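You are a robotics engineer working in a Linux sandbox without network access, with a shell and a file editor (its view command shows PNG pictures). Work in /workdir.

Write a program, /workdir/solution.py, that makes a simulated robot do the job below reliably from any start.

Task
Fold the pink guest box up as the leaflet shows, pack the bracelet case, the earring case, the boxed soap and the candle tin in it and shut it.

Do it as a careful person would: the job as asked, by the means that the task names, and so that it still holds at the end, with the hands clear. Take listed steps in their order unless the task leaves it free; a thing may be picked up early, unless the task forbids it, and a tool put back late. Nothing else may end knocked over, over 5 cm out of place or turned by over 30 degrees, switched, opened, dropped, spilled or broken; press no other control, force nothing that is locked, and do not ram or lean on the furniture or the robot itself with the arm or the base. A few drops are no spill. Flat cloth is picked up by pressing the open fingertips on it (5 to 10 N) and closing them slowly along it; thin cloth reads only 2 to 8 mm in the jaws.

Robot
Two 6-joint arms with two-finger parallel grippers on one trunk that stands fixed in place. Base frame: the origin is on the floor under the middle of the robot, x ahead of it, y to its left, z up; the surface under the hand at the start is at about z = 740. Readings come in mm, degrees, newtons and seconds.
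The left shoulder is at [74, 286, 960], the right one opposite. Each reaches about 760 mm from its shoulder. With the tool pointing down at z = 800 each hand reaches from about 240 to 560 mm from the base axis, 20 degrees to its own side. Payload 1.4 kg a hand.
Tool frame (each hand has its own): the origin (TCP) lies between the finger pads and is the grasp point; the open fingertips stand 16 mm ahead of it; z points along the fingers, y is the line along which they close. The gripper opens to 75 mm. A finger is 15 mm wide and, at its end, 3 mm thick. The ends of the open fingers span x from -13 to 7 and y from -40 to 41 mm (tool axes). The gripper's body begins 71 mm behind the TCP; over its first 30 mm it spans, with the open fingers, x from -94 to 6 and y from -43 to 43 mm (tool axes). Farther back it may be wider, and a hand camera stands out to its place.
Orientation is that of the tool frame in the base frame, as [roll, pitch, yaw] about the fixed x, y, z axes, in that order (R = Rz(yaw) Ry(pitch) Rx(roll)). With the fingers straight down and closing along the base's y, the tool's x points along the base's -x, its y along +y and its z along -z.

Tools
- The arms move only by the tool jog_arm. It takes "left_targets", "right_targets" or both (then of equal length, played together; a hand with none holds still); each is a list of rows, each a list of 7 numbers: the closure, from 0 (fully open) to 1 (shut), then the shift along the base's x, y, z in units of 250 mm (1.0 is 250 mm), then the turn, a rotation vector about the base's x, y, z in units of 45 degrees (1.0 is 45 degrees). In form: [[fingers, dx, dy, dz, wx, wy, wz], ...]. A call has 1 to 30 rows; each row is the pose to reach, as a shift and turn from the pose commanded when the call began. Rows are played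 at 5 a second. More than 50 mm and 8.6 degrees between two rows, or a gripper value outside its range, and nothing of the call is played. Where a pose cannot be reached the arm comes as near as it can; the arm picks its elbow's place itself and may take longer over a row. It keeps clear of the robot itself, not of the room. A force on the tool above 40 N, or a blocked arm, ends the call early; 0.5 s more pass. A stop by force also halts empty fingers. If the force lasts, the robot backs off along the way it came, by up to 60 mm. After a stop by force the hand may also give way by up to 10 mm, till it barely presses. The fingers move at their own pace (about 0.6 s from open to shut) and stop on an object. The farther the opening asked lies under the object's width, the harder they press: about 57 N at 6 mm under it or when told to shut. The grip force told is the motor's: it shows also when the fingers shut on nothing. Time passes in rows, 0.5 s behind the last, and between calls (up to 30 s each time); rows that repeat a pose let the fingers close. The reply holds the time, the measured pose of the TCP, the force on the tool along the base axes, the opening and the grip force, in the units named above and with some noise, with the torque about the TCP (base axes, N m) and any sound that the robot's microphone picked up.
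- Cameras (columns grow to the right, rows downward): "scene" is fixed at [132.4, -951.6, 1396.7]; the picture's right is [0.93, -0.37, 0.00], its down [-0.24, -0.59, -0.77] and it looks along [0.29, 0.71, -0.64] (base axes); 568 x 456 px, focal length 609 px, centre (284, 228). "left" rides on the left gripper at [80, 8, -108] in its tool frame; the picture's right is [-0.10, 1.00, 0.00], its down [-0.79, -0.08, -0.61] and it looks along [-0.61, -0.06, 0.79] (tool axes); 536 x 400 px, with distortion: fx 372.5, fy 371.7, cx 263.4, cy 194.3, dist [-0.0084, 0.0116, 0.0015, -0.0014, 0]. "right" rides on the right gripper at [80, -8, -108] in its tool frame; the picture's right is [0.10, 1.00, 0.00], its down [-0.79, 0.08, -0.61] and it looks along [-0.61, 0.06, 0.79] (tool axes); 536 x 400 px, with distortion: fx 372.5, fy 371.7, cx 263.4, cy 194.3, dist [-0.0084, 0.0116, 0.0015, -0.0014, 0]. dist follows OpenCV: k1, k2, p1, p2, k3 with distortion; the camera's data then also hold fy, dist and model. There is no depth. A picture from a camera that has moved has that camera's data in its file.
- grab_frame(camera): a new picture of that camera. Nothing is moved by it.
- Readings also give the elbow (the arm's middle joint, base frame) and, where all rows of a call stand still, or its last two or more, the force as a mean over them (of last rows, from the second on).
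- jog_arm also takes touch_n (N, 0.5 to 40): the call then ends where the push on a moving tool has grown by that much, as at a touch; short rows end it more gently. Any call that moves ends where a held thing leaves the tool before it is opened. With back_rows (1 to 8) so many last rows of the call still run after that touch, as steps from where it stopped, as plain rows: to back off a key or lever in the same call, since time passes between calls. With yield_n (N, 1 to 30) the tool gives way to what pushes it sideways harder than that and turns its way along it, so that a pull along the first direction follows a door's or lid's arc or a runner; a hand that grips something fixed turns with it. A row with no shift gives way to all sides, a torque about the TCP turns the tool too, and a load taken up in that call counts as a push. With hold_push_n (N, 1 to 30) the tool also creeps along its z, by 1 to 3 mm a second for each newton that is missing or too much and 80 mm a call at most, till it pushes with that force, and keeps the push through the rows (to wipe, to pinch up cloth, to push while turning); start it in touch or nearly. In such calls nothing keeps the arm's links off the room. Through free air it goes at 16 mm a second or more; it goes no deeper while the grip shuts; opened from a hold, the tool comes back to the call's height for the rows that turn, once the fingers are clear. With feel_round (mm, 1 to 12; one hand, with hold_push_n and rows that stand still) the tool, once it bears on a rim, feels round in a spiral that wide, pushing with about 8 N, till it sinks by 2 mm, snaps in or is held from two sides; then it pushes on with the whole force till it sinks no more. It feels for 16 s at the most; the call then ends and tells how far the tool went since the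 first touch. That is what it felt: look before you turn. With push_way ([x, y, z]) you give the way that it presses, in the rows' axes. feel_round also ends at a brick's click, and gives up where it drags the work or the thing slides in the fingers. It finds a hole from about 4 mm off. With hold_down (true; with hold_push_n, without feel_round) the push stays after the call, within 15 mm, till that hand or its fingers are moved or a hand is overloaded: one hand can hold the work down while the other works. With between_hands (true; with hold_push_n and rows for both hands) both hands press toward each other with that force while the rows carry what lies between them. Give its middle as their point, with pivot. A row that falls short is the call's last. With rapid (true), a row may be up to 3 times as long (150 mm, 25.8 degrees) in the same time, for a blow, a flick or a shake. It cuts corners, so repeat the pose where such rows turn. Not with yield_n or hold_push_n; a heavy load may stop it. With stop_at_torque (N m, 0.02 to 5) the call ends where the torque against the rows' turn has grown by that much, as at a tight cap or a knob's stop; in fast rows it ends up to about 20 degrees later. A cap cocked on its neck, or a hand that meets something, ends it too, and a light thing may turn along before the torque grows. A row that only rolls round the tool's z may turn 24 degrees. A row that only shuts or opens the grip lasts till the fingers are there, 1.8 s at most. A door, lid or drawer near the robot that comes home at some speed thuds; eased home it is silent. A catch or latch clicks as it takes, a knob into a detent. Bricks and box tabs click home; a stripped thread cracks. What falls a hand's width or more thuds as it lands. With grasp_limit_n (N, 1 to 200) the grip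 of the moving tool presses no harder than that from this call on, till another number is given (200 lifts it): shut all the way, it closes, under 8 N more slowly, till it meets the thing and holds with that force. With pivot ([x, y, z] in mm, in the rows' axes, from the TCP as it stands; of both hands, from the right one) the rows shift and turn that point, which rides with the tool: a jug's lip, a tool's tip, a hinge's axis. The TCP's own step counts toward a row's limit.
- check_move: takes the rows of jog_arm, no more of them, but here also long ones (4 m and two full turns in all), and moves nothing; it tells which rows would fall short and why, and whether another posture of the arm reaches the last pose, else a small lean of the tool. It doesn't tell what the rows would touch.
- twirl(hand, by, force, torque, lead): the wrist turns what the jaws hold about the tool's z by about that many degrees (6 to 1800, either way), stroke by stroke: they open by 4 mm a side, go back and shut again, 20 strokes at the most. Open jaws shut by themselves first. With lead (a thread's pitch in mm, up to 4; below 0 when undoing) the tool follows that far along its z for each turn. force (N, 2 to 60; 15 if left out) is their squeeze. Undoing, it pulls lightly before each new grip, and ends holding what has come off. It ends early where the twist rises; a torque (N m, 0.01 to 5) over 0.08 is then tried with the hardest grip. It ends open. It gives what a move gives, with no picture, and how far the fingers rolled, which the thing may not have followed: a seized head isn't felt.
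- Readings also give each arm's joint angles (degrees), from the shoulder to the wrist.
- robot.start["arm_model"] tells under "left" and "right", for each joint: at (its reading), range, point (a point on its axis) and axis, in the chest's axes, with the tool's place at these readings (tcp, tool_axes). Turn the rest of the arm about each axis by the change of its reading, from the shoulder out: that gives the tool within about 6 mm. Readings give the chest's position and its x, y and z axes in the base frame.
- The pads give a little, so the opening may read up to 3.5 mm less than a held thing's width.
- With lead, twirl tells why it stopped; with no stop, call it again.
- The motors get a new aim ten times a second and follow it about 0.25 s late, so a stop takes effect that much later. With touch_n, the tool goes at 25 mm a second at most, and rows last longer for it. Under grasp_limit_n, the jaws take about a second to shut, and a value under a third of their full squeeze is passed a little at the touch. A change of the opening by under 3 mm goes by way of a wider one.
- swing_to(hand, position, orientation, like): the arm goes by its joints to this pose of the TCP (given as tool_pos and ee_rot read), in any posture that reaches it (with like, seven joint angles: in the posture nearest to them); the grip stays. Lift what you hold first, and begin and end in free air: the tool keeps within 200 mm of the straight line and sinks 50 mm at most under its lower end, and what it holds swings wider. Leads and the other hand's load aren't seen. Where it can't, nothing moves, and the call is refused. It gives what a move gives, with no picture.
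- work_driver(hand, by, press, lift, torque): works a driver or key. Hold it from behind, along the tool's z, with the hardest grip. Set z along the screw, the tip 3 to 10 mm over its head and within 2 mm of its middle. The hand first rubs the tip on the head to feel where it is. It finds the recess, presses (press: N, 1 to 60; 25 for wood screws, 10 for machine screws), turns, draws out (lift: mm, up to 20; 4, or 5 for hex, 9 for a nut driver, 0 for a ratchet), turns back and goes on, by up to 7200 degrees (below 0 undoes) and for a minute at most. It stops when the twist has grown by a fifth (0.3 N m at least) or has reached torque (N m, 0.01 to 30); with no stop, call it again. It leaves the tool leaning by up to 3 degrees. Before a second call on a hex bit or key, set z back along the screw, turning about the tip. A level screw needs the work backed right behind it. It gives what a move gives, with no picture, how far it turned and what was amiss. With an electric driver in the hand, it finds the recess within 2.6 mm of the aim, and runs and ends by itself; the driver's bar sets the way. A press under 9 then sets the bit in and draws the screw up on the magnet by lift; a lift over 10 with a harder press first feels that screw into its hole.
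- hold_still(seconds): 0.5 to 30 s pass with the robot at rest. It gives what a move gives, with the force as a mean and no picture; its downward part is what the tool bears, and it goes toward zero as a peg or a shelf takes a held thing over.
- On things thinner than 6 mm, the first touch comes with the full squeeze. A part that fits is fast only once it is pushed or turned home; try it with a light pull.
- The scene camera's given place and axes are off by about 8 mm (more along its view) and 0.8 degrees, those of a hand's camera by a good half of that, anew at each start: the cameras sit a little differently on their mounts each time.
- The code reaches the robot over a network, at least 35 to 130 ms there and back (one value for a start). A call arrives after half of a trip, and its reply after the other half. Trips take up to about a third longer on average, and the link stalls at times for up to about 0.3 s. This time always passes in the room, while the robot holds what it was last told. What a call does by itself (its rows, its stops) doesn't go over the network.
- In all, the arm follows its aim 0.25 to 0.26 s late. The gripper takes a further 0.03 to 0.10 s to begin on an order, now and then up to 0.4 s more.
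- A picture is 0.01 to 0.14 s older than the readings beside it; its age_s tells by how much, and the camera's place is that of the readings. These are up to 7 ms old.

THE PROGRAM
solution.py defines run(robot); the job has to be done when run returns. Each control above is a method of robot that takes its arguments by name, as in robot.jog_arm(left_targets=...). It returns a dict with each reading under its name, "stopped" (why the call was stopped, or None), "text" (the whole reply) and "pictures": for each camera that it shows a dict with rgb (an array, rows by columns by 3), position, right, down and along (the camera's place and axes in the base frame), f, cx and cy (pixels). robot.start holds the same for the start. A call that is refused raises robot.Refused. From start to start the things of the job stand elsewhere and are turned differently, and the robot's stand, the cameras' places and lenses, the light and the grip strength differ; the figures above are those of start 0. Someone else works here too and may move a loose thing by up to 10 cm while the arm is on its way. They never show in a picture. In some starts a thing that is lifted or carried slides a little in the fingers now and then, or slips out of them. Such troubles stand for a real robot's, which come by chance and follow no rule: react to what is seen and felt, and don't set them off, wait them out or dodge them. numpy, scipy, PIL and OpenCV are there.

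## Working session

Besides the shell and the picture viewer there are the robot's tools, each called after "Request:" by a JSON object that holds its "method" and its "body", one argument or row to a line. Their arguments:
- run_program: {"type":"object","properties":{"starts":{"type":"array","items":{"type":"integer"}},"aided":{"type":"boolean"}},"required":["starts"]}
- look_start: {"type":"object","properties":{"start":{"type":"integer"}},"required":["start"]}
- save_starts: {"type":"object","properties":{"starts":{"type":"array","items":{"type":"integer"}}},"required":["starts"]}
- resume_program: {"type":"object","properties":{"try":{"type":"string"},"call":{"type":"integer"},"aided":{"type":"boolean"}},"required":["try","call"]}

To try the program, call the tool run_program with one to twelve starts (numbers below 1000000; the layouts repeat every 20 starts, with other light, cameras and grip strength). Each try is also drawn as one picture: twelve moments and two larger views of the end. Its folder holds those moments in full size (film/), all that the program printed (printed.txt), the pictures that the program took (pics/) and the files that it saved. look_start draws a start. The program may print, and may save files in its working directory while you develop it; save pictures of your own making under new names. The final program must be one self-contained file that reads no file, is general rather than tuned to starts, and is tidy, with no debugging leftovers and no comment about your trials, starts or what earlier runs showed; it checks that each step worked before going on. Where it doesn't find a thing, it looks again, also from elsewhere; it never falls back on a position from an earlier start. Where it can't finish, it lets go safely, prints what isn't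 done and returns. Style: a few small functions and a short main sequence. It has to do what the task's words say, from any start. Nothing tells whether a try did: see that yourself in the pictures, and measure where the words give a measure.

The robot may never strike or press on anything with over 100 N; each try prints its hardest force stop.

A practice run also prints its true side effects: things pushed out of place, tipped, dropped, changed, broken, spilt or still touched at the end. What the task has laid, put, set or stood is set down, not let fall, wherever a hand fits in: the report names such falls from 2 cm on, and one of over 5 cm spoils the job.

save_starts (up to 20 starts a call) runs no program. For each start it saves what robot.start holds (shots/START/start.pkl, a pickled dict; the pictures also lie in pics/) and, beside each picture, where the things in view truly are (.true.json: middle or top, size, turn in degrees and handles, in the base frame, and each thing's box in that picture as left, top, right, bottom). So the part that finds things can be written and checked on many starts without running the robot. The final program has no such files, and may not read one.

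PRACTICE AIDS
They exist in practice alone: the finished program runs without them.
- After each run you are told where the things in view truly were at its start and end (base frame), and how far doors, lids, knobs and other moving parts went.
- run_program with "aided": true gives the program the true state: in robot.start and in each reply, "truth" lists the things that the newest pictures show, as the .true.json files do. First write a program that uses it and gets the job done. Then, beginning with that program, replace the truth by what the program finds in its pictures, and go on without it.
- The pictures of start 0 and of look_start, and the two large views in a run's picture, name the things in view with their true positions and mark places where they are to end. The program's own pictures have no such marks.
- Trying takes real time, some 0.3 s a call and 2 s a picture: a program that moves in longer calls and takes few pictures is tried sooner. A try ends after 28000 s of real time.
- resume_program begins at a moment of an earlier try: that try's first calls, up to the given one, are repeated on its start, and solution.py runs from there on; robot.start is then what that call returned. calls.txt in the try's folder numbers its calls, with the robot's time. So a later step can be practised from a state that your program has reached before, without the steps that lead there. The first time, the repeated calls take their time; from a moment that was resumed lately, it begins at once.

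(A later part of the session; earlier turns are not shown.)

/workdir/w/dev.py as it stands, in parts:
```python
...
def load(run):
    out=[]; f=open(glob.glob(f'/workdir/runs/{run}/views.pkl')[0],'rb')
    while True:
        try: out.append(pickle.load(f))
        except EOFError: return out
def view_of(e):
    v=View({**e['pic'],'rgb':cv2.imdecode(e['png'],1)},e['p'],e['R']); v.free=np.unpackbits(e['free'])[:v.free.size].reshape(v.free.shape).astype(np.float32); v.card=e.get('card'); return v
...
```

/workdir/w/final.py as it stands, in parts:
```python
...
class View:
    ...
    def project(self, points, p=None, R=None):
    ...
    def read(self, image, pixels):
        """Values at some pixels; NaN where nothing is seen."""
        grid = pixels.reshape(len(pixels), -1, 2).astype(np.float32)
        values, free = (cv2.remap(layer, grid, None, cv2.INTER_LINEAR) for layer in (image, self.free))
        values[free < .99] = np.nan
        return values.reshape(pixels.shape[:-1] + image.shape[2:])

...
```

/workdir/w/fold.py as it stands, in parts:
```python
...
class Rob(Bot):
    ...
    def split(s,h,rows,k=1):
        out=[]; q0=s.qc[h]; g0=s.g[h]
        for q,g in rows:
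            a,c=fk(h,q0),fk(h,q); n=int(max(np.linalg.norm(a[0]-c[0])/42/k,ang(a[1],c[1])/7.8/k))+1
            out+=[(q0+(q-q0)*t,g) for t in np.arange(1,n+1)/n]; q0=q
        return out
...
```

```bash
cd /workdir && cat p/f_main.py; cat w/dev.py; ls runs/065_start188 runs/065_start188/pics | head -40
```

```text
# ---------------------------------------------------------------- the job

# Areas (x from, to, y from, to) for the middle of the box, within which the arms reach it well.
FRONT = [(338, 352, -85, 60), (338, 382, -45, 60), (338, 402, -10, 60), (338, 420, 15, 60)]
FAR = [(338, 352, -130, 60), (338, 380, -90, 60), FRONT[2]]
NEAR = [(378, 382, -90, 60), (378, 405, -45, 60), (378, 420, -10, 60)]
MIDDLE = [(380, 392, -15, 15)]


def get_ready(robot):
    """Finds the blank, calibrates the arms on it and finds the items."""
    if robot.right.card is None:
        TAG[0] = 'find'
        find_blank(robot)
        set_true_base(robot)
        robot.park_both(robot.left)
        for arm in (robot.left, robot.right):
            TAG[0] = 'cal'
            calibrate(robot, arm)
            robot.park(arm)


def fold_sides(robot):
    box, sides = robot.box, [('near side', NEAR), ('far side', FAR)]
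    for name, areas in sides[::1 if robot.in_base(robot.right)[0] > 385 else -1]:
        if not is_set(box, name, 155):
            bring(robot, areas)
            fold_up(robot, name, (66, 75, 50, 20, -10), [(0, 82), (20, 82), (0, 110), (20, 125), (55, 95)], 155)


def fold_back_ears(robot):
    bring(robot, FRONT)
    fold_ears(robot, robot.right, 'back', [(0, 82), (0, 110)], 158)


def fold_front_ears(robot):
    if robot.box.bend['far front ear'] < 45:
        bring(robot, FRONT)
        lift_inner_wall(robot, 17)
    bring(robot, FRONT)
    fold_ears(robot, robot.left, 'front', [(-15, 55), (-15, 120)], 151)


def fold_wings_and_flap(robot):
    wings = [('far wing', 336, -100, 58, 160), ('near wing', 378, -68, 100, 160)][::1 if robot.box.at[0] < 58 else -1]
    for name, nearest, least, most, top in wings + [('flap', 380, -100, 100, 115)]:
        if not is_set(robot.box, name, top):
            bring(robot, [(nearest, 420, -36, 60)], least, most)
            fold_up(robot, name, (0, 20, -20), [(0, -50), (0, -25), (0, 0)], top)


def pack_all(robot):
    for item in robot.items:
        pack(robot, item)


STEPS = [('finding the blank', get_ready),
         ('finding the items', find_items),
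         ('folding the sides', fold_sides),
         ('folding the back ears', fold_back_ears),
         ('folding the front ears', fold_front_ears),
         ('locking the front wall', fold_front),
         ('folding the wings and the flap', fold_wings_and_flap),
         ('raising the back wall', raise_lid),
         ('packing the items', pack_all),
         ('shutting the lid', shut_lid)]


def recover(robot, trouble, first):
    """Frees the hands and looks afresh."""
    note('RETRY', repr(trouble), [f.name for f in traceback.extract_tb(trouble.__traceback__)])
    tell(robot, 'retry')
    robot.free()
    if robot.right.card is not None:
        robot.park_both(first)
        see(robot, robot.nearer(robot.box.rims(robot.in_work or ['floor']).mean(0)), *robot.in_work)
        find_items(robot)
        if isinstance(trouble, NoRoom):
            bring(robot, MIDDLE)


def attempt(robot, step):
    """Does a step, and tries again where it fails.  Gives the last trouble if it stays undone."""
    trouble, robot.in_work = None, []
    for arm in (robot.right, robot.left) * 3:
        try:
            if trouble:
                recover(robot, trouble, arm)
            step(robot)
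            keep(robot, step.__name__)
            return None
        except Failed as error:
            trouble = error
    return trouble


def run(link):
    robot = Robot(link)
    for number, (_, step) in enumerate(STEPS):
        trouble = attempt(robot, step)
        if trouble:
            robot.free()
            print(f'Stopped, since {trouble}.  Not done:', '; '.join(what for what, _ in STEPS[number:]))
            return
"""development harness: the parts in p/, with logging against the truth"""
import time,os,sys,pickle,glob,traceback
sys.path.insert(0,'/workdir/w')
for f in sorted(glob.glob(os.environ.get('PDIR','/workdir/p')+'/*.py')): exec(compile(open(f).read(),f,'exec'))
np.set_printoptions(precision=1,suppress=True,linewidth=200)
LOG=open('log.txt','a') if 'runs' in os.getcwd() else sys.stdout
def note(*a): a and print(*a,file=LOG,flush=True)
NAMES={'right side':'near side','left side':'far side','right front ear':'near front ear','left front ear':'far front ear','right back ear':'near back ear','left back ear':'far back ear','front wall':'front','wall top':'ridge','inner wall':'inner','back wall':'back','lid':'lid','right lid wing':'near wing','left lid wing':'far wing','lid flap':'flap'}
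AB={'near side':'Sn','far side':'Sf','near front ear':'Efn','far front ear':'Eff','near back ear':'Ebn','far back ear':'Ebf','front':'F','ridge':'T','inner':'I','back':'B','lid':'L','near wing':'Wn','far wing':'Wf','flap':'P'}
MEM={}; CALLS=[0]; TAG=['']; DRY='/tmp' in os.getcwd(); BOT=[None]; SHOWN={}
class Spy:
    def __init__(s,r): s.r=r; s.start=r.start; s.Refused=r.Refused; s.fresh=set(); s.take(r.start)
    def take(s,o):
        if o.get('truth'): MEM.update({t['name']:t for t in o['truth']}); s.fresh={t['name'] for t in o['truth']}
        extra=[l for l in o.get('text','').split('\n') if l and not l.startswith(('stops so far','t:','left_','right_','chest','left joints','right joints'))]
        if extra and o is not s.start and not o.get('pictures'): note('   !',CALLS[0],extra)
        return o
    def __getattr__(s,k):
        def f(**kw):
            CALLS[0]+=1; return s.take(getattr(s.r,k)(**kw))
        return f
def box_truth(M,base,fresh=None):
    B,c=base; t=M['pink guest box']; at=B.T@(vec(*t['centre'])-c); yaw=(t['yaw']-atan2(B[1,0],B[0,0]))%360-180
    return at,yaw,t['tilt'],{v:M['pink guest box '+k]['now'] for k,v in NAMES.items() if 'pink guest box '+k in (M if fresh is None else fresh)}
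def item_truth(M,base,name):
    B,c=base; t=M[name]; return B.T@(vec(*t['centre'])-c),turn(Z*(t['yaw']-atan2(B[1,0],B[0,0]))),t['tilt']
def true_box(robot): return box_truth(MEM,robot.true_base,robot.link.fresh)
def tell(robot,tag='',arm=None):
    if DRY: return
    s=''
    if arm: n=robot.now(arm); s=f"| {arm.name[0]} {n.p.round(0)} off {(n.p-arm.aim.p).round(0)} w {n.width:.0f} g {robot.reading[arm.name+'_finger_force']:.0f} f {vec(*robot.reading[arm.name+'_ft_force']).round(0)}"
    if 'pink guest box' not in MEM or not hasattr(robot,'true_base'): return note(CALLS[0],tag,s)
    at,yaw,tilt,b=true_box(robot)
    new={k:v for k,v in b.items() if abs(v-SHOWN.get(k,0))>FINE[0]}; SHOWN.update(new)
    note(CALLS[0],tag,at[:2].round(0),f'{yaw:.0f}',tilt or '',' '.join(f'{AB[k]}={v:.0f}' for k,v in new.items()),s)
def spotted(it,at,R,how,*scores):
    r=BOT[0]; s=''
    if it.name in MEM and hasattr(r,'true_base'):
        a,T,tilt=item_truth(MEM,r.true_base,it.name); s=f"err {at-a} {(heading(R)-heading(T)+it.period/2)%it.period-it.period/2:.0f} tilt {np.degrees(np.arccos(R[2,2])):.0f}/{tilt}"+' (old)'*(it.name not in r.link.fresh)
    note('   ',how,it.name[:8],at.round(0),*(f'{v:.2f}' for v in scores),s)
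def seen(robot,box,names,share,known):
    s=' '.join(f'{AB[n]}={box.bend[n]:.0f}' for n in names); head=f'{CALLS[0]} see {box.at[:2].round(0)} {box.yaw:.1f} q{share:.2f}'
    if 'pink guest box' in MEM:
        at,yaw,tilt,b=box_truth(MEM,robot.true_base)
        if b.get('ridge',0)<60: b['inner']=b.get('inner',0)+b.get('ridge',0)
        s=f'err {(box.at-at)[:2]} {box.yaw-yaw:.1f} '+' '.join(f'{AB[n]}={box.bend[n]:.0f}/{b.get(n,np.nan):.0f}' for n in names)
    note(head,s,'own',' '.join(f'{t[1]:.2f}/{t[2]:.2f}' for t in TRIED)); TRIED.clear()
TRIED=[]
def tried(box,names,share,own): TRIED.append((box.state(names),share,own))
def roomy(arm,room,enough):
    if room<min(enough,12)-3.5: note('room',arm and arm.name,round(room,2))
def snap(robot,cam='scene'):
    if not DRY and SNAP: robot.link.grab_frame(camera=cam)
SNAP=False; FINE=[1.5]
def keep(robot,tag='end'):
    note('KEPT',tag,CALLS[0],robot.reading['t'],'cpu',round(time.process_time()))
    if not DRY: pickle.dump((CALLS[0],dict(MEM),robot.box.__dict__,[i.__dict__ for i in robot.items],getattr(robot,'true_base',None),[{**a.__dict__,'aim':a.aim and tuple(a.aim)} for a in (robot.left,robot.right)]),open(f'state_{tag}.pkl','wb'))
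def restore(link,run,tag):
    link=Spy(link)
    if 'left_tool_pos' not in link.start: link.start=link.hold_still(seconds=.5)
    robot=BOT[0]=Robot(link)
    n,m,b,items,robot.true_base,arms=pickle.load(open(glob.glob(f'/workdir/runs/{run}*/state_{tag}.pkl')[0],'rb')); CALLS[0]=n; robot.box.__dict__.update(b)
    for k,v in m.items(): MEM.setdefault(k,v)
    for a,d in zip((robot.left,robot.right),arms): a.__dict__.update(d); a.aim=Aim(*a.aim)
    for a,d in zip(robot.items,items): a.at,a.R=d['at'],d['R']
    return robot
def record(robot,arm,view):
    if DRY: return
    e=dict(call=CALLS[0],arm=arm.name,tag=TAG[0],p=view.p,R=view.R,q=view.q,travel=arm.travel,free=np.packbits(view.free>0),pic={k:v for k,v in view.picture.items() if k!='rgb'},png=cv2.imencode('.png',view.picture['rgb'])[1],
      truth={k:MEM[k] for k in MEM},fresh=set(robot.link.fresh),true_base=getattr(robot,'true_base',None),box=(robot.box.at.copy(),robot.box.yaw,dict(robot.box.bend)),items=[(i.at,i.R) for i in robot.items],card=arm.card,hand=tuple(robot.now(arm)))
    pickle.dump(e,open('views.pkl','ab'))
def load(run):
    out=[]; f=open(glob.glob(f'/workdir/runs/{run}/views.pkl')[0],'rb')
    while True:
        try: out.append(pickle.load(f))
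        except EOFError: return out
def view_of(e):
    v=View({**e['pic'],'rgb':cv2.imdecode(e['png'],1)},e['p'],e['R']); v.free=np.unpackbits(e['free'])[:v.free.size].reshape(v.free.shape).astype(np.float32); v.card=e.get('card'); return v
def set_true_base(r):
    if not MEM: return
    c=vec(*MEM['pink guest box']['centre']); c[2]=752; a=[]
    for n,y in [('lid',-144.7),('lid flap',-318),('front wall',91.6),('inner wall',151.3),('wall top',144.6)]:
        if 'pink guest box '+n in MEM: a.append((y,MEM['pink guest box '+n]['pivot'][0]-c[0]))
    a=np.array(a); yaw=np.degrees(-(a[:,0]@a[:,1])/(a[:,0]@a[:,0])); r.true_base=turn(Z*yaw),c; note('TRUE base',c,round(yaw,1))
def go(r,first=0,last=99):
    for what,step in STEPS[first:last]:
        trouble=attempt(r,step)
        if trouble:
            note('FAILED',what,repr(trouble),[f.name for f in traceback.extract_tb(trouble.__traceback__)]); tell(r,'end'); keep(r,'failed')
            with suppress(Failed): r.free()
            return False
    note('DONE'); return True
def begin(link):
    BOT[0]=Robot(Spy(link)); return BOT[0]
runs/065_start188:
calls.txt
film
film.png
log.txt
pics
printed.txt
solution.py
state_failed.pkl
views.pkl

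runs/065_start188/pics:
000_left.json
000_left.png
000_right.json
000_right.png
000_scene.json
000_scene.png
005_right.json
005_right.png
006_left.json
006_left.png
007_scene.json
007_scene.png
012_left.json
012_left.png
014_left.json
014_left.png
016_left.json
016_left.png
019_left.json
019_left.png
021_left.json
021_left.png
023_left.json
023_left.png
026_left.json
026_left.png
028_left.json
028_left.png
```

```bash
cd /workdir && head -12 runs/065_start188/log.txt | cut -c1-200; python3 - <<'E'
import cv2,glob,numpy as np
fs=sorted(glob.glob('runs/065_start188/pics/*.png'))
fs=[f for f in fs if 'left' in f][1:13]
ims=[cv2.resize(cv2.imread(f),(402,300)) for f in fs]
cv2.imwrite('w/m188.png',np.vstack([np.hstack(ims[i:i+4]) for i in range(0,12,4)]))
E
```

```text
blank 1.7683081896551724 [344. -72.   0.] 0.0
TRUE base [346. -79. 752.] 0.8
   camera [ 17.5 -18.9  -8.2  -5.5   3.5   0.5] 237 106 1.21
   camera [  93.   -30.5 -125.4  -12.4   -1.2  -17.8] 161 46 2.73
   camera [ 95.4 -16.8 -98.9  -8.4  18.2  -6.3] 216 71 1.63
RETRY Failed('the left camera does not see the blank well') ['attempt', 'get_ready', 'calibrate']
33 retry [0. 0.] 0   
blank 1.7751329022988507 [344. -72.   0.] 0.0
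TRUE base [346. -79. 752.] 0.8
   camera [ -0.3 -37.3   0.8  -1.    1.5   4. ] 196 89 0.74
   camera [ 27.9 -15.9  -4.7  -1.5   0.6  -7. ] 192 83 1.29
RETRY Failed('the left camera does not see the blank well') ['attempt', 'get_ready', 'calibrate']
```

View /workdir/w/m188.png

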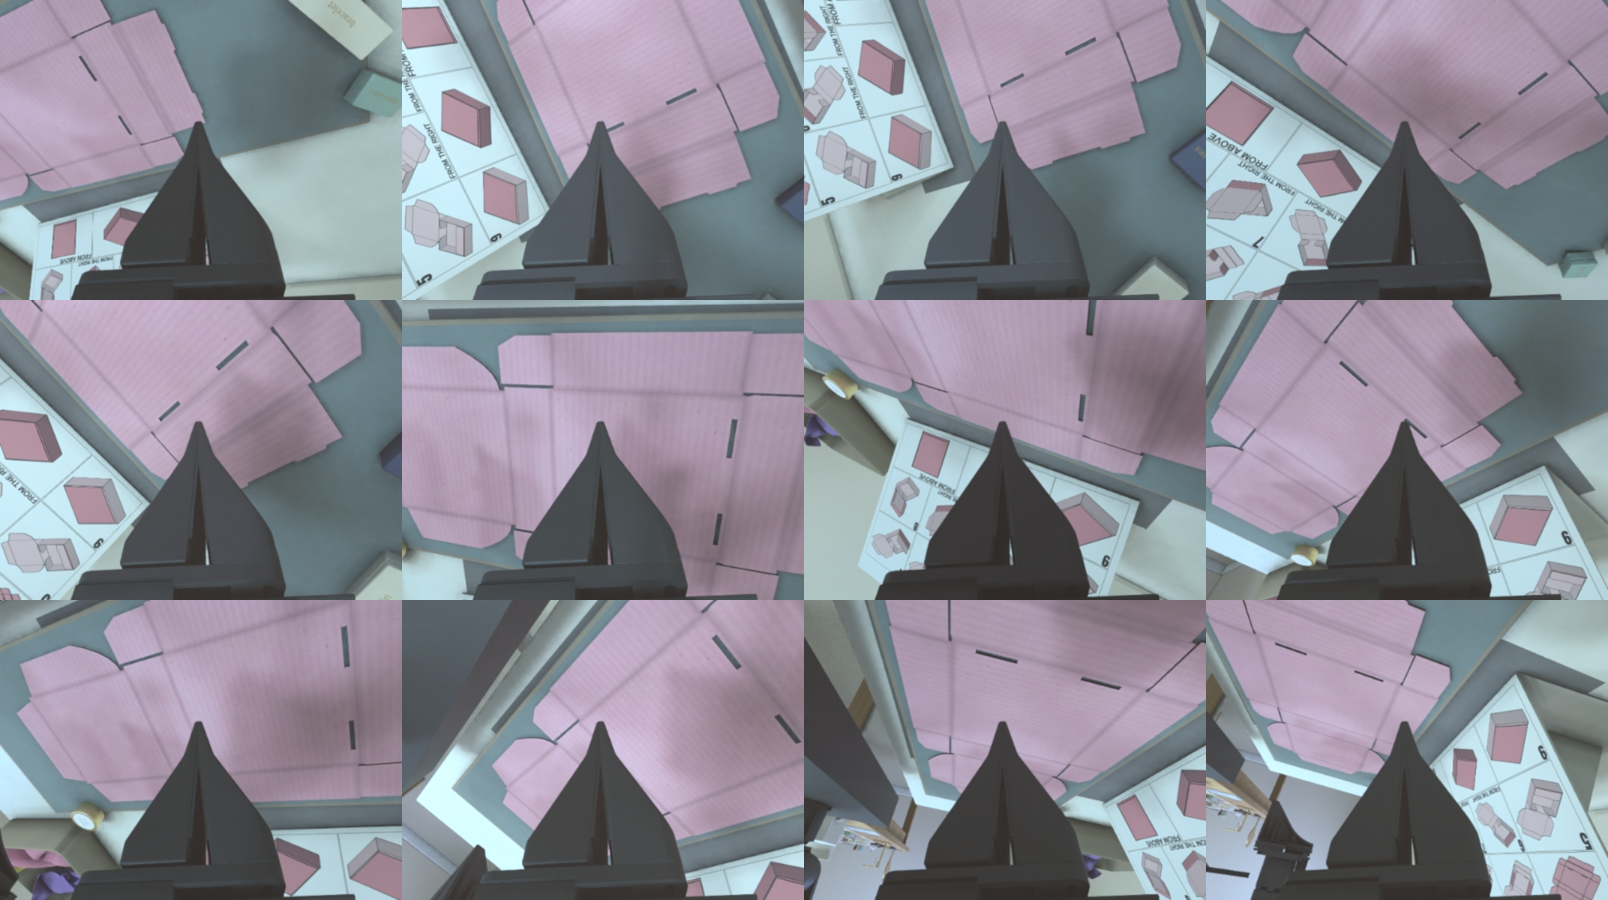

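```bash
cd /workdir && cat > w/pinks.py <<'E'
import sys,glob,os,pickle
sys.path.insert(0,'/workdir/w')
from dev import *
def first(run,n=30):
    out=[]; f=open(f'/workdir/runs/{run}/views.pkl','rb')
    while len(out)<n:
        try: out.append(pickle.load(f))
        except EOFError: break
    return out
runs=sorted(os.path.basename(os.path.dirname(p)) for p in glob.glob('/workdir/runs/0[56]*/views.pkl'))
seenn=set()
for run in runs[::-1]:
    k=run.split('start')[1]
    if k in seenn: continue
    seenn.add(k)
    es=[e for e in first(run) if e['tag']=='cal']
    s=run
    for arm in ('left','right'):
        vs=[view_of(e) for e in es if e['arm']==arm][2:8]
        if not vs: continue
        ins,outs,tones=[],[],[]
        for v in vs:
            g=np.array([(x,y,0.) for x in range(-60,61,10) for y in range(-280,60,10)])
            px=v.project(g); a=v.read(v.pink,px); ins+=list(a[np.isfinite(a)]); t=v.read(v.tone,px); tones+=list(t[np.isfinite(a)])
            g=np.array([(x,y,0.) for x in range(-100,101,10) for y in range(240,300,10)])
            a=v.read(v.pink,v.project(g)); outs+=list(a[np.isfinite(a)])
        s+=f'  {arm[0]} in {np.percentile(ins,5):.2f} {np.median(ins):.2f} out {np.median(outs) if outs else 9:.2f} tone '+' '.join(f'{x:.2f}' for x in np.median(tones,0))
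    print(s)
E
python3 w/pinks.py 2>&1 | tail -75; grep -n "pink\|\.votes" p/*.py | grep -v '"""' | cut -c1-170
```

```text
065_start199  l in 0.27 0.29 out -0.05 tone 5.22 0.29 0.02  r in 0.25 0.28 out -0.03 tone 5.17 0.28 0.03
065_start196  l in 0.21 0.24 out -0.08 tone 5.06 0.24 0.06  r in 0.29 0.32 out -0.02 tone 5.12 0.32 0.00
065_start195  l in 0.30 0.32 out -0.02 tone 5.05 0.32 0.03  r in 0.25 0.29 out -0.01 tone 5.07 0.29 0.05
065_start193  l in 0.23 0.26 out -0.04 tone 5.18 0.26 0.06  r in 0.31 0.34 out 0.00 tone 5.02 0.34 0.01
065_start191  l in 0.23 0.26 out -0.03 tone 5.12 0.26 0.02  r in 0.30 0.32 out -0.03 tone 5.19 0.33 -0.00
065_start190  l in 0.30 0.32 out -0.07 tone 5.08 0.32 0.01  r in 0.27 0.29 out -0.07 tone 5.16 0.29 0.03
065_start189  l in 0.30 0.32 out -0.02 tone 5.12 0.32 0.03  r in 0.27 0.30 out 0.00 tone 4.99 0.30 0.05
065_start188  l in 0.08 0.11 out -0.15 tone 5.13 0.11 0.13
065_start187  l in 0.27 0.30 out -0.04 tone 5.13 0.30 0.02  r in 0.27 0.31 out 9.00 tone 5.03 0.31 0.02
065_start185  l in 0.27 0.29 out -0.05 tone 5.19 0.29 0.01  r in 0.29 0.31 out -0.01 tone 5.09 0.31 0.02
065_start182  l in 0.29 0.31 out -0.05 tone 5.07 0.32 -0.01  r in 0.29 0.31 out -0.03 tone 5.11 0.31 0.01
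065_start181  l in 0.28 0.31 out -0.02 tone 5.29 0.29 0.01  r in 0.24 0.28 out -0.01 tone 5.17 0.28 0.04
064_start176  l in 0.29 0.32 out -0.03 tone 4.95 0.32 0.02  r in 0.30 0.32 out -0.00 tone 5.01 0.32 0.03
064_start173  l in 0.27 0.30 out -0.05 tone 5.21 0.30 0.00  r in 0.22 0.27 out -0.03 tone 5.20 0.27 0.05
062_start186  l in 0.27 0.30 out -0.05 tone 5.19 0.30 0.02  r in 0.27 0.32 out -0.02 tone 5.09 0.32 0.01
062_start184  l in 0.25 0.28 out -0.03 tone 5.15 0.28 0.03  r in 0.25 0.27 out -0.04 tone 5.19 0.27 0.05
062_start183  l in 0.26 0.28 out -0.01 tone 5.21 0.28 0.04  r in 0.30 0.31 out 0.00 tone 5.08 0.31 0.04
062_start180  l in 0.27 0.30 out -0.01 tone 5.11 0.30 0.02  r in 0.22 0.26 out -0.02 tone 5.22 0.25 0.04
062_start179  l in 0.28 0.29 out -0.06 tone 5.17 0.29 0.01  r in 0.29 0.31 out -0.02 tone 5.06 0.32 0.01
062_start178  l in 0.27 0.31 out -0.03 tone 5.12 0.31 0.01  r in 0.27 0.31 out 9.00 tone 5.14 0.31 0.02
062_start177  l in 0.27 0.29 out -0.03 tone 5.14 0.29 0.06  r in 0.26 0.29 out -0.02 tone 5.08 0.29 0.04
062_start175  l in 0.32 0.33 out -0.04 tone 5.05 0.33 0.01  r in 0.23 0.26 out -0.04 tone 5.20 0.26 0.06
062_start174  l in 0.27 0.30 out -0.02 tone 5.10 0.30 0.04  r in 0.29 0.32 out 9.00 tone 5.17 0.32 0.01
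062_start172  l in 0.31 0.33 out -0.03 tone 5.08 0.33 0.01  r in 0.30 0.31 out 9.00 tone 5.04 0.31 0.01
061_start166
060_start171  l in 0.27 0.29 out -0.02 tone 5.21 0.29 0.02  r in 0.28 0.30 out -0.04 tone 5.16 0.30 0.03
060_start170  l in 0.27 0.30 out -0.10 tone 5.28 0.28 0.03  r in 0.27 0.31 out -0.03 tone 4.95 0.31 0.03
060_start169  l in 0.33 0.36 out 0.01 tone 5.04 0.37 -0.00  r in 0.26 0.30 out 0.00 tone 5.15 0.30 0.03
060_start168  l in 0.30 0.32 out -0.02 tone 5.11 0.33 0.01  r in 0.23 0.27 out -0.04 tone 5.14 0.27 0.05
060_start167  l in 0.26 0.29 out -0.05 tone 5.20 0.29 0.01  r in 0.26 0.29 out 9.00 tone 5.14 0.29 0.02
060_start165  l in 0.25 0.27 out -0.04 tone 4.93 0.27 0.06  r in 0.27 0.30 out 9.00 tone 5.24 0.30 0.07
060_start164  l in 0.26 0.27 out -0.05 tone 5.06 0.27 0.03  r in 0.33 0.34 out -0.01 tone 5.05 0.34 0.02
060_start163  l in 0.25 0.27 out -0.02 tone 5.08 0.27 0.04  r in -0.00 0.17 out 9.00 tone 5.51 0.06 0.03
060_start162  l in 0.29 0.32 out -0.01 tone 5.10 0.32 0.04  r in 0.24 0.26 out -0.07 tone 5.22 0.26 0.02
060_start161  l in 0.27 0.30 out -0.03 tone 5.17 0.30 0.02  r in 0.27 0.31 out -0.01 tone 5.25 0.30 0.04
060_start160  l in 0.30 0.31 out -0.02 tone 5.11 0.31 0.02  r in 0.22 0.25 out -0.01 tone 5.15 0.25 0.08
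059_start147
058_start159  l in 0.24 0.26 out -0.05 tone 5.05 0.26 0.05  r in 0.23 0.26 out -0.04 tone 5.12 0.26 0.05
058_start155  l in 0.28 0.30 out -0.06 tone 5.13 0.30 0.01  r in 0.25 0.29 out -0.04 tone 5.17 0.29 0.02
058_start154  l in 0.27 0.31 out -0.02 tone 5.08 0.31 0.02  r in 0.26 0.31 out 9.00 tone 5.04 0.31 0.02
058_start153  l in 0.28 0.31 out -0.03 tone 5.16 0.31 0.01  r in 0.24 0.27 out -0.05 tone 5.16 0.27 0.02
058_start152  l in 0.30 0.34 out -0.01 tone 5.03 0.34 0.01  r in 0.21 0.23 out -0.00 tone 5.22 0.23 0.04
058_start151  l in 0.25 0.26 out -0.01 tone 5.14 0.26 0.06  r in 0.27 0.29 out -0.05 tone 5.15 0.29 0.02
058_start148  l in 0.28 0.31 out -0.04 tone 5.08 0.32 -0.00  r in 0.29 0.33 out -0.03 tone 5.08 0.33 0.00
058_start144  l in 0.30 0.34 out -0.01 tone 5.18 0.35 -0.01  r in 0.31 0.32 out -0.04 tone 5.04 0.32 0.01
058_start143  l in 0.28 0.30 out -0.02 tone 5.26 0.30 0.02  r in 0.30 0.32 out -0.02 tone 5.17 0.32 0.02
058_start142  l in 0.27 0.30 out -0.06 tone 5.17 0.30 0.00  r in 0.22 0.25 out -0.05 tone 5.17 0.25 0.05
058_start141  l in 0.26 0.30 out -0.03 tone 5.27 0.28 0.03  r in 0.24 0.28 out -0.02 tone 5.06 0.28 0.04
055_start123
053_start137  l in 0.28 0.30 out -0.03 tone 5.11 0.30 0.03  r in 0.27 0.29 out 9.00 tone 5.09 0.29 0.03
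053_start133  l in 0.27 0.29 out -0.04 tone 5.09 0.29 0.04  r in 0.25 0.27 out -0.02 tone 5.10 0.27 0.07
053_start132  l in 0.29 0.30 out -0.01 tone 5.19 0.30 0.03  r in 0.10 0.29 out -0.00 tone 5.40 0.18 0.01
053_start127  l in 0.24 0.27 out -0.05 tone 5.06 0.27 0.03  r in 0.28 0.30 out -0.01 tone 5.17 0.30 0.02
053_start126  l in 0.27 0.29 out -0.05 tone 5.01 0.29 0.02  r in 0.28 0.31 out 0.01 tone 5.14 0.31 0.03
053_start124  l in 0.23 0.26 out -0.04 tone 5.13 0.26 0.02  r in 0.26 0.28 out -0.06 tone 5.18 0.28 0.03
053_start121  l in 0.29 0.31 out -0.03 tone 5.09 0.31 0.02  r in 0.32 0.33 out 9.00 tone 5.12 0.33 0.01
052_start108
p/c_see.py:36:        self.pink = (red - green + np.minimum(blue - green, 0)) * (1 + washed_out)
p/c_see.py:37:        self.votes = np.clip((self.pink - .17) * 12, -1, 1)
p/c_see.py:95:        pink = sum(self.read(self.pink, line + along[:, None] * shift) for shift in (-2, 0, 2)) / 3
p/c_see.py:96:        return pixels, normal, steps[5:-5], -ndimage.gaussian_filter1d(pink, 1.6, order=1, truncate=3)[:, 5:-5] / .03
p/c_see.py:178:    votes = sum(np.nan_to_num(view.read(view.votes, view.project(grid))) for view in views)
p/c_see.py:202:    expected = np.isfinite(view.read(view.pink, view.project(edges[0]))).sum()
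p/c_see.py:298:            tints.append(view.tone[view.votes * view.free > .9][::20, 1:])
p/c_see.py:320:    shape = np.zeros(view.pink.shape, np.uint8)
p/c_see.py:324:    return float((view.votes * view.free)[shape > 0].sum())
```

```bash
cd /workdir && cat p/c_see2.py
```

```text
# ---------------------------------------------------------------- seeing the items

def item_edges(item):
    """Points on an item's edges in its own axes: place, direction, the normals of both faces there, and weight."""
    half, rows = item.own_size / 2, []
    if item.tin:
        weights = (.6, .4, .3) if item.roll == UPRIGHT else (.15, .7, .7)  # of its label and of its two rims
        for out in (vec(cos(a), sin(a), 0) for a in range(0, 360, 20)):
            rows += [(out * share * half + up * half, np.cross(Z, out), side, up, weight / 18)
                     for share, up, side, weight in zip((.8, 1, 1), (Z, Z, -Z), (Z, out, out), weights)]
    else:
        for (along, one, two), s, t in product(((X, Y, Z), (Y, X, Z), (Z, X, Y)), (1, -1), (1, -1)):
            shares = (-.4, .4) if along is Z else (-.8, -.4, 0, .4, .8)
            rows += [(along * half * k + (s * one + t * two) * (half - .5), along, s * one, t * two,
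                      .05 if two is Z and t > 0 else .025) for k in shares]
    *vectors, weight = map(np.array, zip(*rows))
    return *(v @ turn(X * item.roll).T for v in vectors), weight


def item_fits(view, item, ats, Rs, tolerance):
    """For many poses of an item: how much of its edges the picture shows, and how much of them is in sight."""
    flat, along, one, two, weight = item_edges(item)
    points, eyes = ats[:, None] + flat @ Rs.transpose(0, 2, 1), np.einsum('nij,ni->nj', Rs, view.p - ats)
    facing = np.maximum(*(eyes @ normal.T - (flat * normal).sum(1) for normal in (one, two))) > 0
    pixels, ahead = view.project(points), view.project(points + along @ Rs.transpose(0, 2, 1))
    way = np.round(np.arctan2(*(ahead - pixels).T[::-1]).T * 12 / np.pi).astype(int) % 12
    row, column, seen = view.cells(pixels)
    weight = weight * facing * seen
    return (weight * view.lines[tolerance][way, row, column]).sum(1) / 255, weight.sum(1)


def tint_fits(view, item, ats, Rs):
    """For many poses of an item: how far the colour of its top is off, from 0 to 1, and 0 where it is not in sight."""
    points = ats[:, None] + (item.outline(30) * (.9 if item.round else .7) + Z * item.size[2] / 2) @ Rs.transpose(0, 2, 1)
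    row, column, seen = view.cells(view.project(points))
    off = np.linalg.norm(view.tone[row, column, 1:] - view.card - item.tint, axis=2)
    return (np.clip(off / (.2 if item.tin else .08) - .5, 0, 1) * seen).mean(1)


def refine_item(item, views, at, R, spread):
    """The pose near a guess at which an item best fits some pictures; also how well it fits and how much is in sight."""
    dice, mean, scatter = np.random.default_rng(0), np.zeros(6), spread
    for tolerance in (13, 13, 7, 7, 7, 3, 3, 3, 3):
        tries = mean + dice.normal(size=(300, 6)) * scatter
        Rs = Rotation.from_rotvec(np.radians(tries[:, 3:])).as_matrix() @ R
        shown, sight = np.sum([item_fits(view, item, at + tries[:, :3], Rs, tolerance) for view in views], 0)
        best = np.argsort(.3 * sight - shown + .006 * ((tries / spread) ** 2).sum(1))[:24]
        mean, scatter = tries[best].mean(0), tries[best].std(0) + .04 * spread
    return at + mean[:3], turn(mean[3:]) @ R, (shown / (sight + .05))[best].mean(), sight[best].mean()


def fit_item(item, view, spread=(8, 8, 3, 3, 3, 6)):
    """Corrects an item's pose by a close picture; False if it is not there."""
    at, R, share, sight = refine_item(item, [view], item.at, item.R, vec(*spread))
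    spotted(item, at, R, 'fit', share, sight)
    if share < .47 or sight < .35:
        return False
    item.at, item.R = at, R
    return True


def merits(item, views, ats, Rs, tolerance):
    """For many poses of an item: how well its edges and its colour agree with some pictures."""
    shown, sight, off = np.sum([(*item_fits(view, item, ats, Rs, tolerance), tint_fits(view, item, ats, Rs)) for view in views], 0)
    return (shown - .5 * off) / (sight + .4)


def spot_item(item, views, low, high, level, roll):
    """Searches some pictures for an item that lies at about a level between two corners; gives its likeliest poses."""
    item.lie(roll)
    xs, ys = np.arange(max(low[0], -205), high[0], 8), np.arange(low[1], high[1], 8)
    grid = np.array([(x, y, level + item.size[2] / 2) for x, y in product(xs, ys)])
    unturned = np.tile(np.eye(3), (len(grid), 1, 1))
    grid = grid[np.any([(tint_fits(view, item, grid, unturned) < .7) & (item_fits(view, item, grid, unturned, 13)[1] > .4)
                        for view in views], 0)]
    if not len(grid) or roll == UPSIDE_DOWN and not item.tin:
        return []
    Rs = np.array([turn(Z * yaw) for yaw in range(0, item.period, 12)])
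    scores, finds = np.array([merits(item, views, grid, np.tile(R, (len(grid), 1, 1)), 13) for R in Rs]), []
    while len(finds) < (5 if roll == UPRIGHT else 3) and scores.max() > .25:
        way, place = np.unravel_index(scores.argmax(), scores.shape)
        at, R, _, _ = refine_item(item, views, grid[place], Rs[way], vec(5, 5, 4, 7, 7, 6))
        finds.append((merits(item, views, at[None], R[None], 3)[0] - .05 * (roll != UPRIGHT), item, roll, at, R))
        scores[:, np.linalg.norm(grid - grid[place], axis=1) < 15] = 0
    return finds


def label_way(item, views):
    """1 if the white label of a standing tin lies on the side where its pose has it, else -1."""
    votes = 0.
    for view in views:
        toward = (item.at - view.p) @ item.R[:, 1]
        face = np.array([(14 * cos(a), -13 * np.sign(toward), 14 * sin(a)) for a in range(0, 360, 30)]) @ item.R.T + item.at
        blue = view.read(view.tone, view.project(face))[:, 2] - view.card[1]
        votes += toward * np.nansum(np.sign(blue - item.tint[1] / 2))
    return 1 if votes >= 0 else -1


def confirm(robot, finds):
    """Looks closely, from two sides, at the likeliest places of the items that are still missing."""
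    for merit, item, roll, at, R in sorted(finds, key=lambda find: -find[0]):
        if item.at is None and merit > (.3 if distance(robot.things(False), at[None]) > 16 else .55):
            arm = robot.nearer(at)
            TAG[0] = 'close ' + item.name
            try:
                views = [look(robot, arm, at, yaw * arm.sign, 240) for yaw in (30, -35)]
            except NoRoom:
                continue
            item.lie(roll)
            at, R, _, _ = refine_item(item, views, at, R, vec(6, 6, 5, 7, 7, 6))
            spotted(item, at, R, f'confirm {roll}', merit, merits(item, views, at[None], R[None], 3)[0])
            if merits(item, views, at[None], R[None], 3)[0] > .4:
                item.at, item.R = at, R
                if item.tin and roll == ON_EDGE:
                    item.R = R if label_way(item, views) > 0 else R @ turn(Z * 180)


def find_items(robot):
    """Looks over the ends of the board for the items that are missing; if need be, again all over and from other sides."""
    ends = [(robot.left, 330), (robot.right, -450)]
    for places, yaws, rolls in ((ends, (0, 0, 0, 55), [UPRIGHT]), (ends + [(robot.right, -60)], (50, -40, 50, -40), ANY_WAY)):
        missing, finds = [item for item in robot.items if item.at is None], []
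        for arm, y in places * bool(missing):
            TAG[0] = 'survey'
            trunk = robot.box.at[0] - robot.in_base(arm)[0] + TRUNK[-1, 0]
            xs = np.linspace(max(-110, trunk + 60), 130, 3)
            views = [look(robot, arm, vec(x, y, 0), yaw * arm.sign, 340) for x, yaw in zip((*xs, xs[1] - 20), yaws)]
            for item, roll in product(missing, rolls):
                finds += spot_item(item, views, (trunk, y - 230), (300, y + 270), -6, roll)
        confirm(robot, finds)
    for item in robot.items:
        if item.at is None:
            raise Failed(f'the {item.name} was not found')


def find_again(robot, item, near):
    """Looks for an item round the place where it was lost, and then everywhere."""
    arm, item.at = robot.nearer(near), None
    TAG[0] = 'again ' + item.name
    views = [look(robot, arm, vec(near[0] + x, near[1], 0), yaw * arm.sign, 340) for x, yaw in ((-50, 0), (50, 0), (0, 55))]
    confirm(robot, [find for level, roll in product((-4, 14), ANY_WAY)
                    for find in spot_item(item, views, near[:2] - 170, near[:2] + 170, level, roll)])
    find_items(robot)
```

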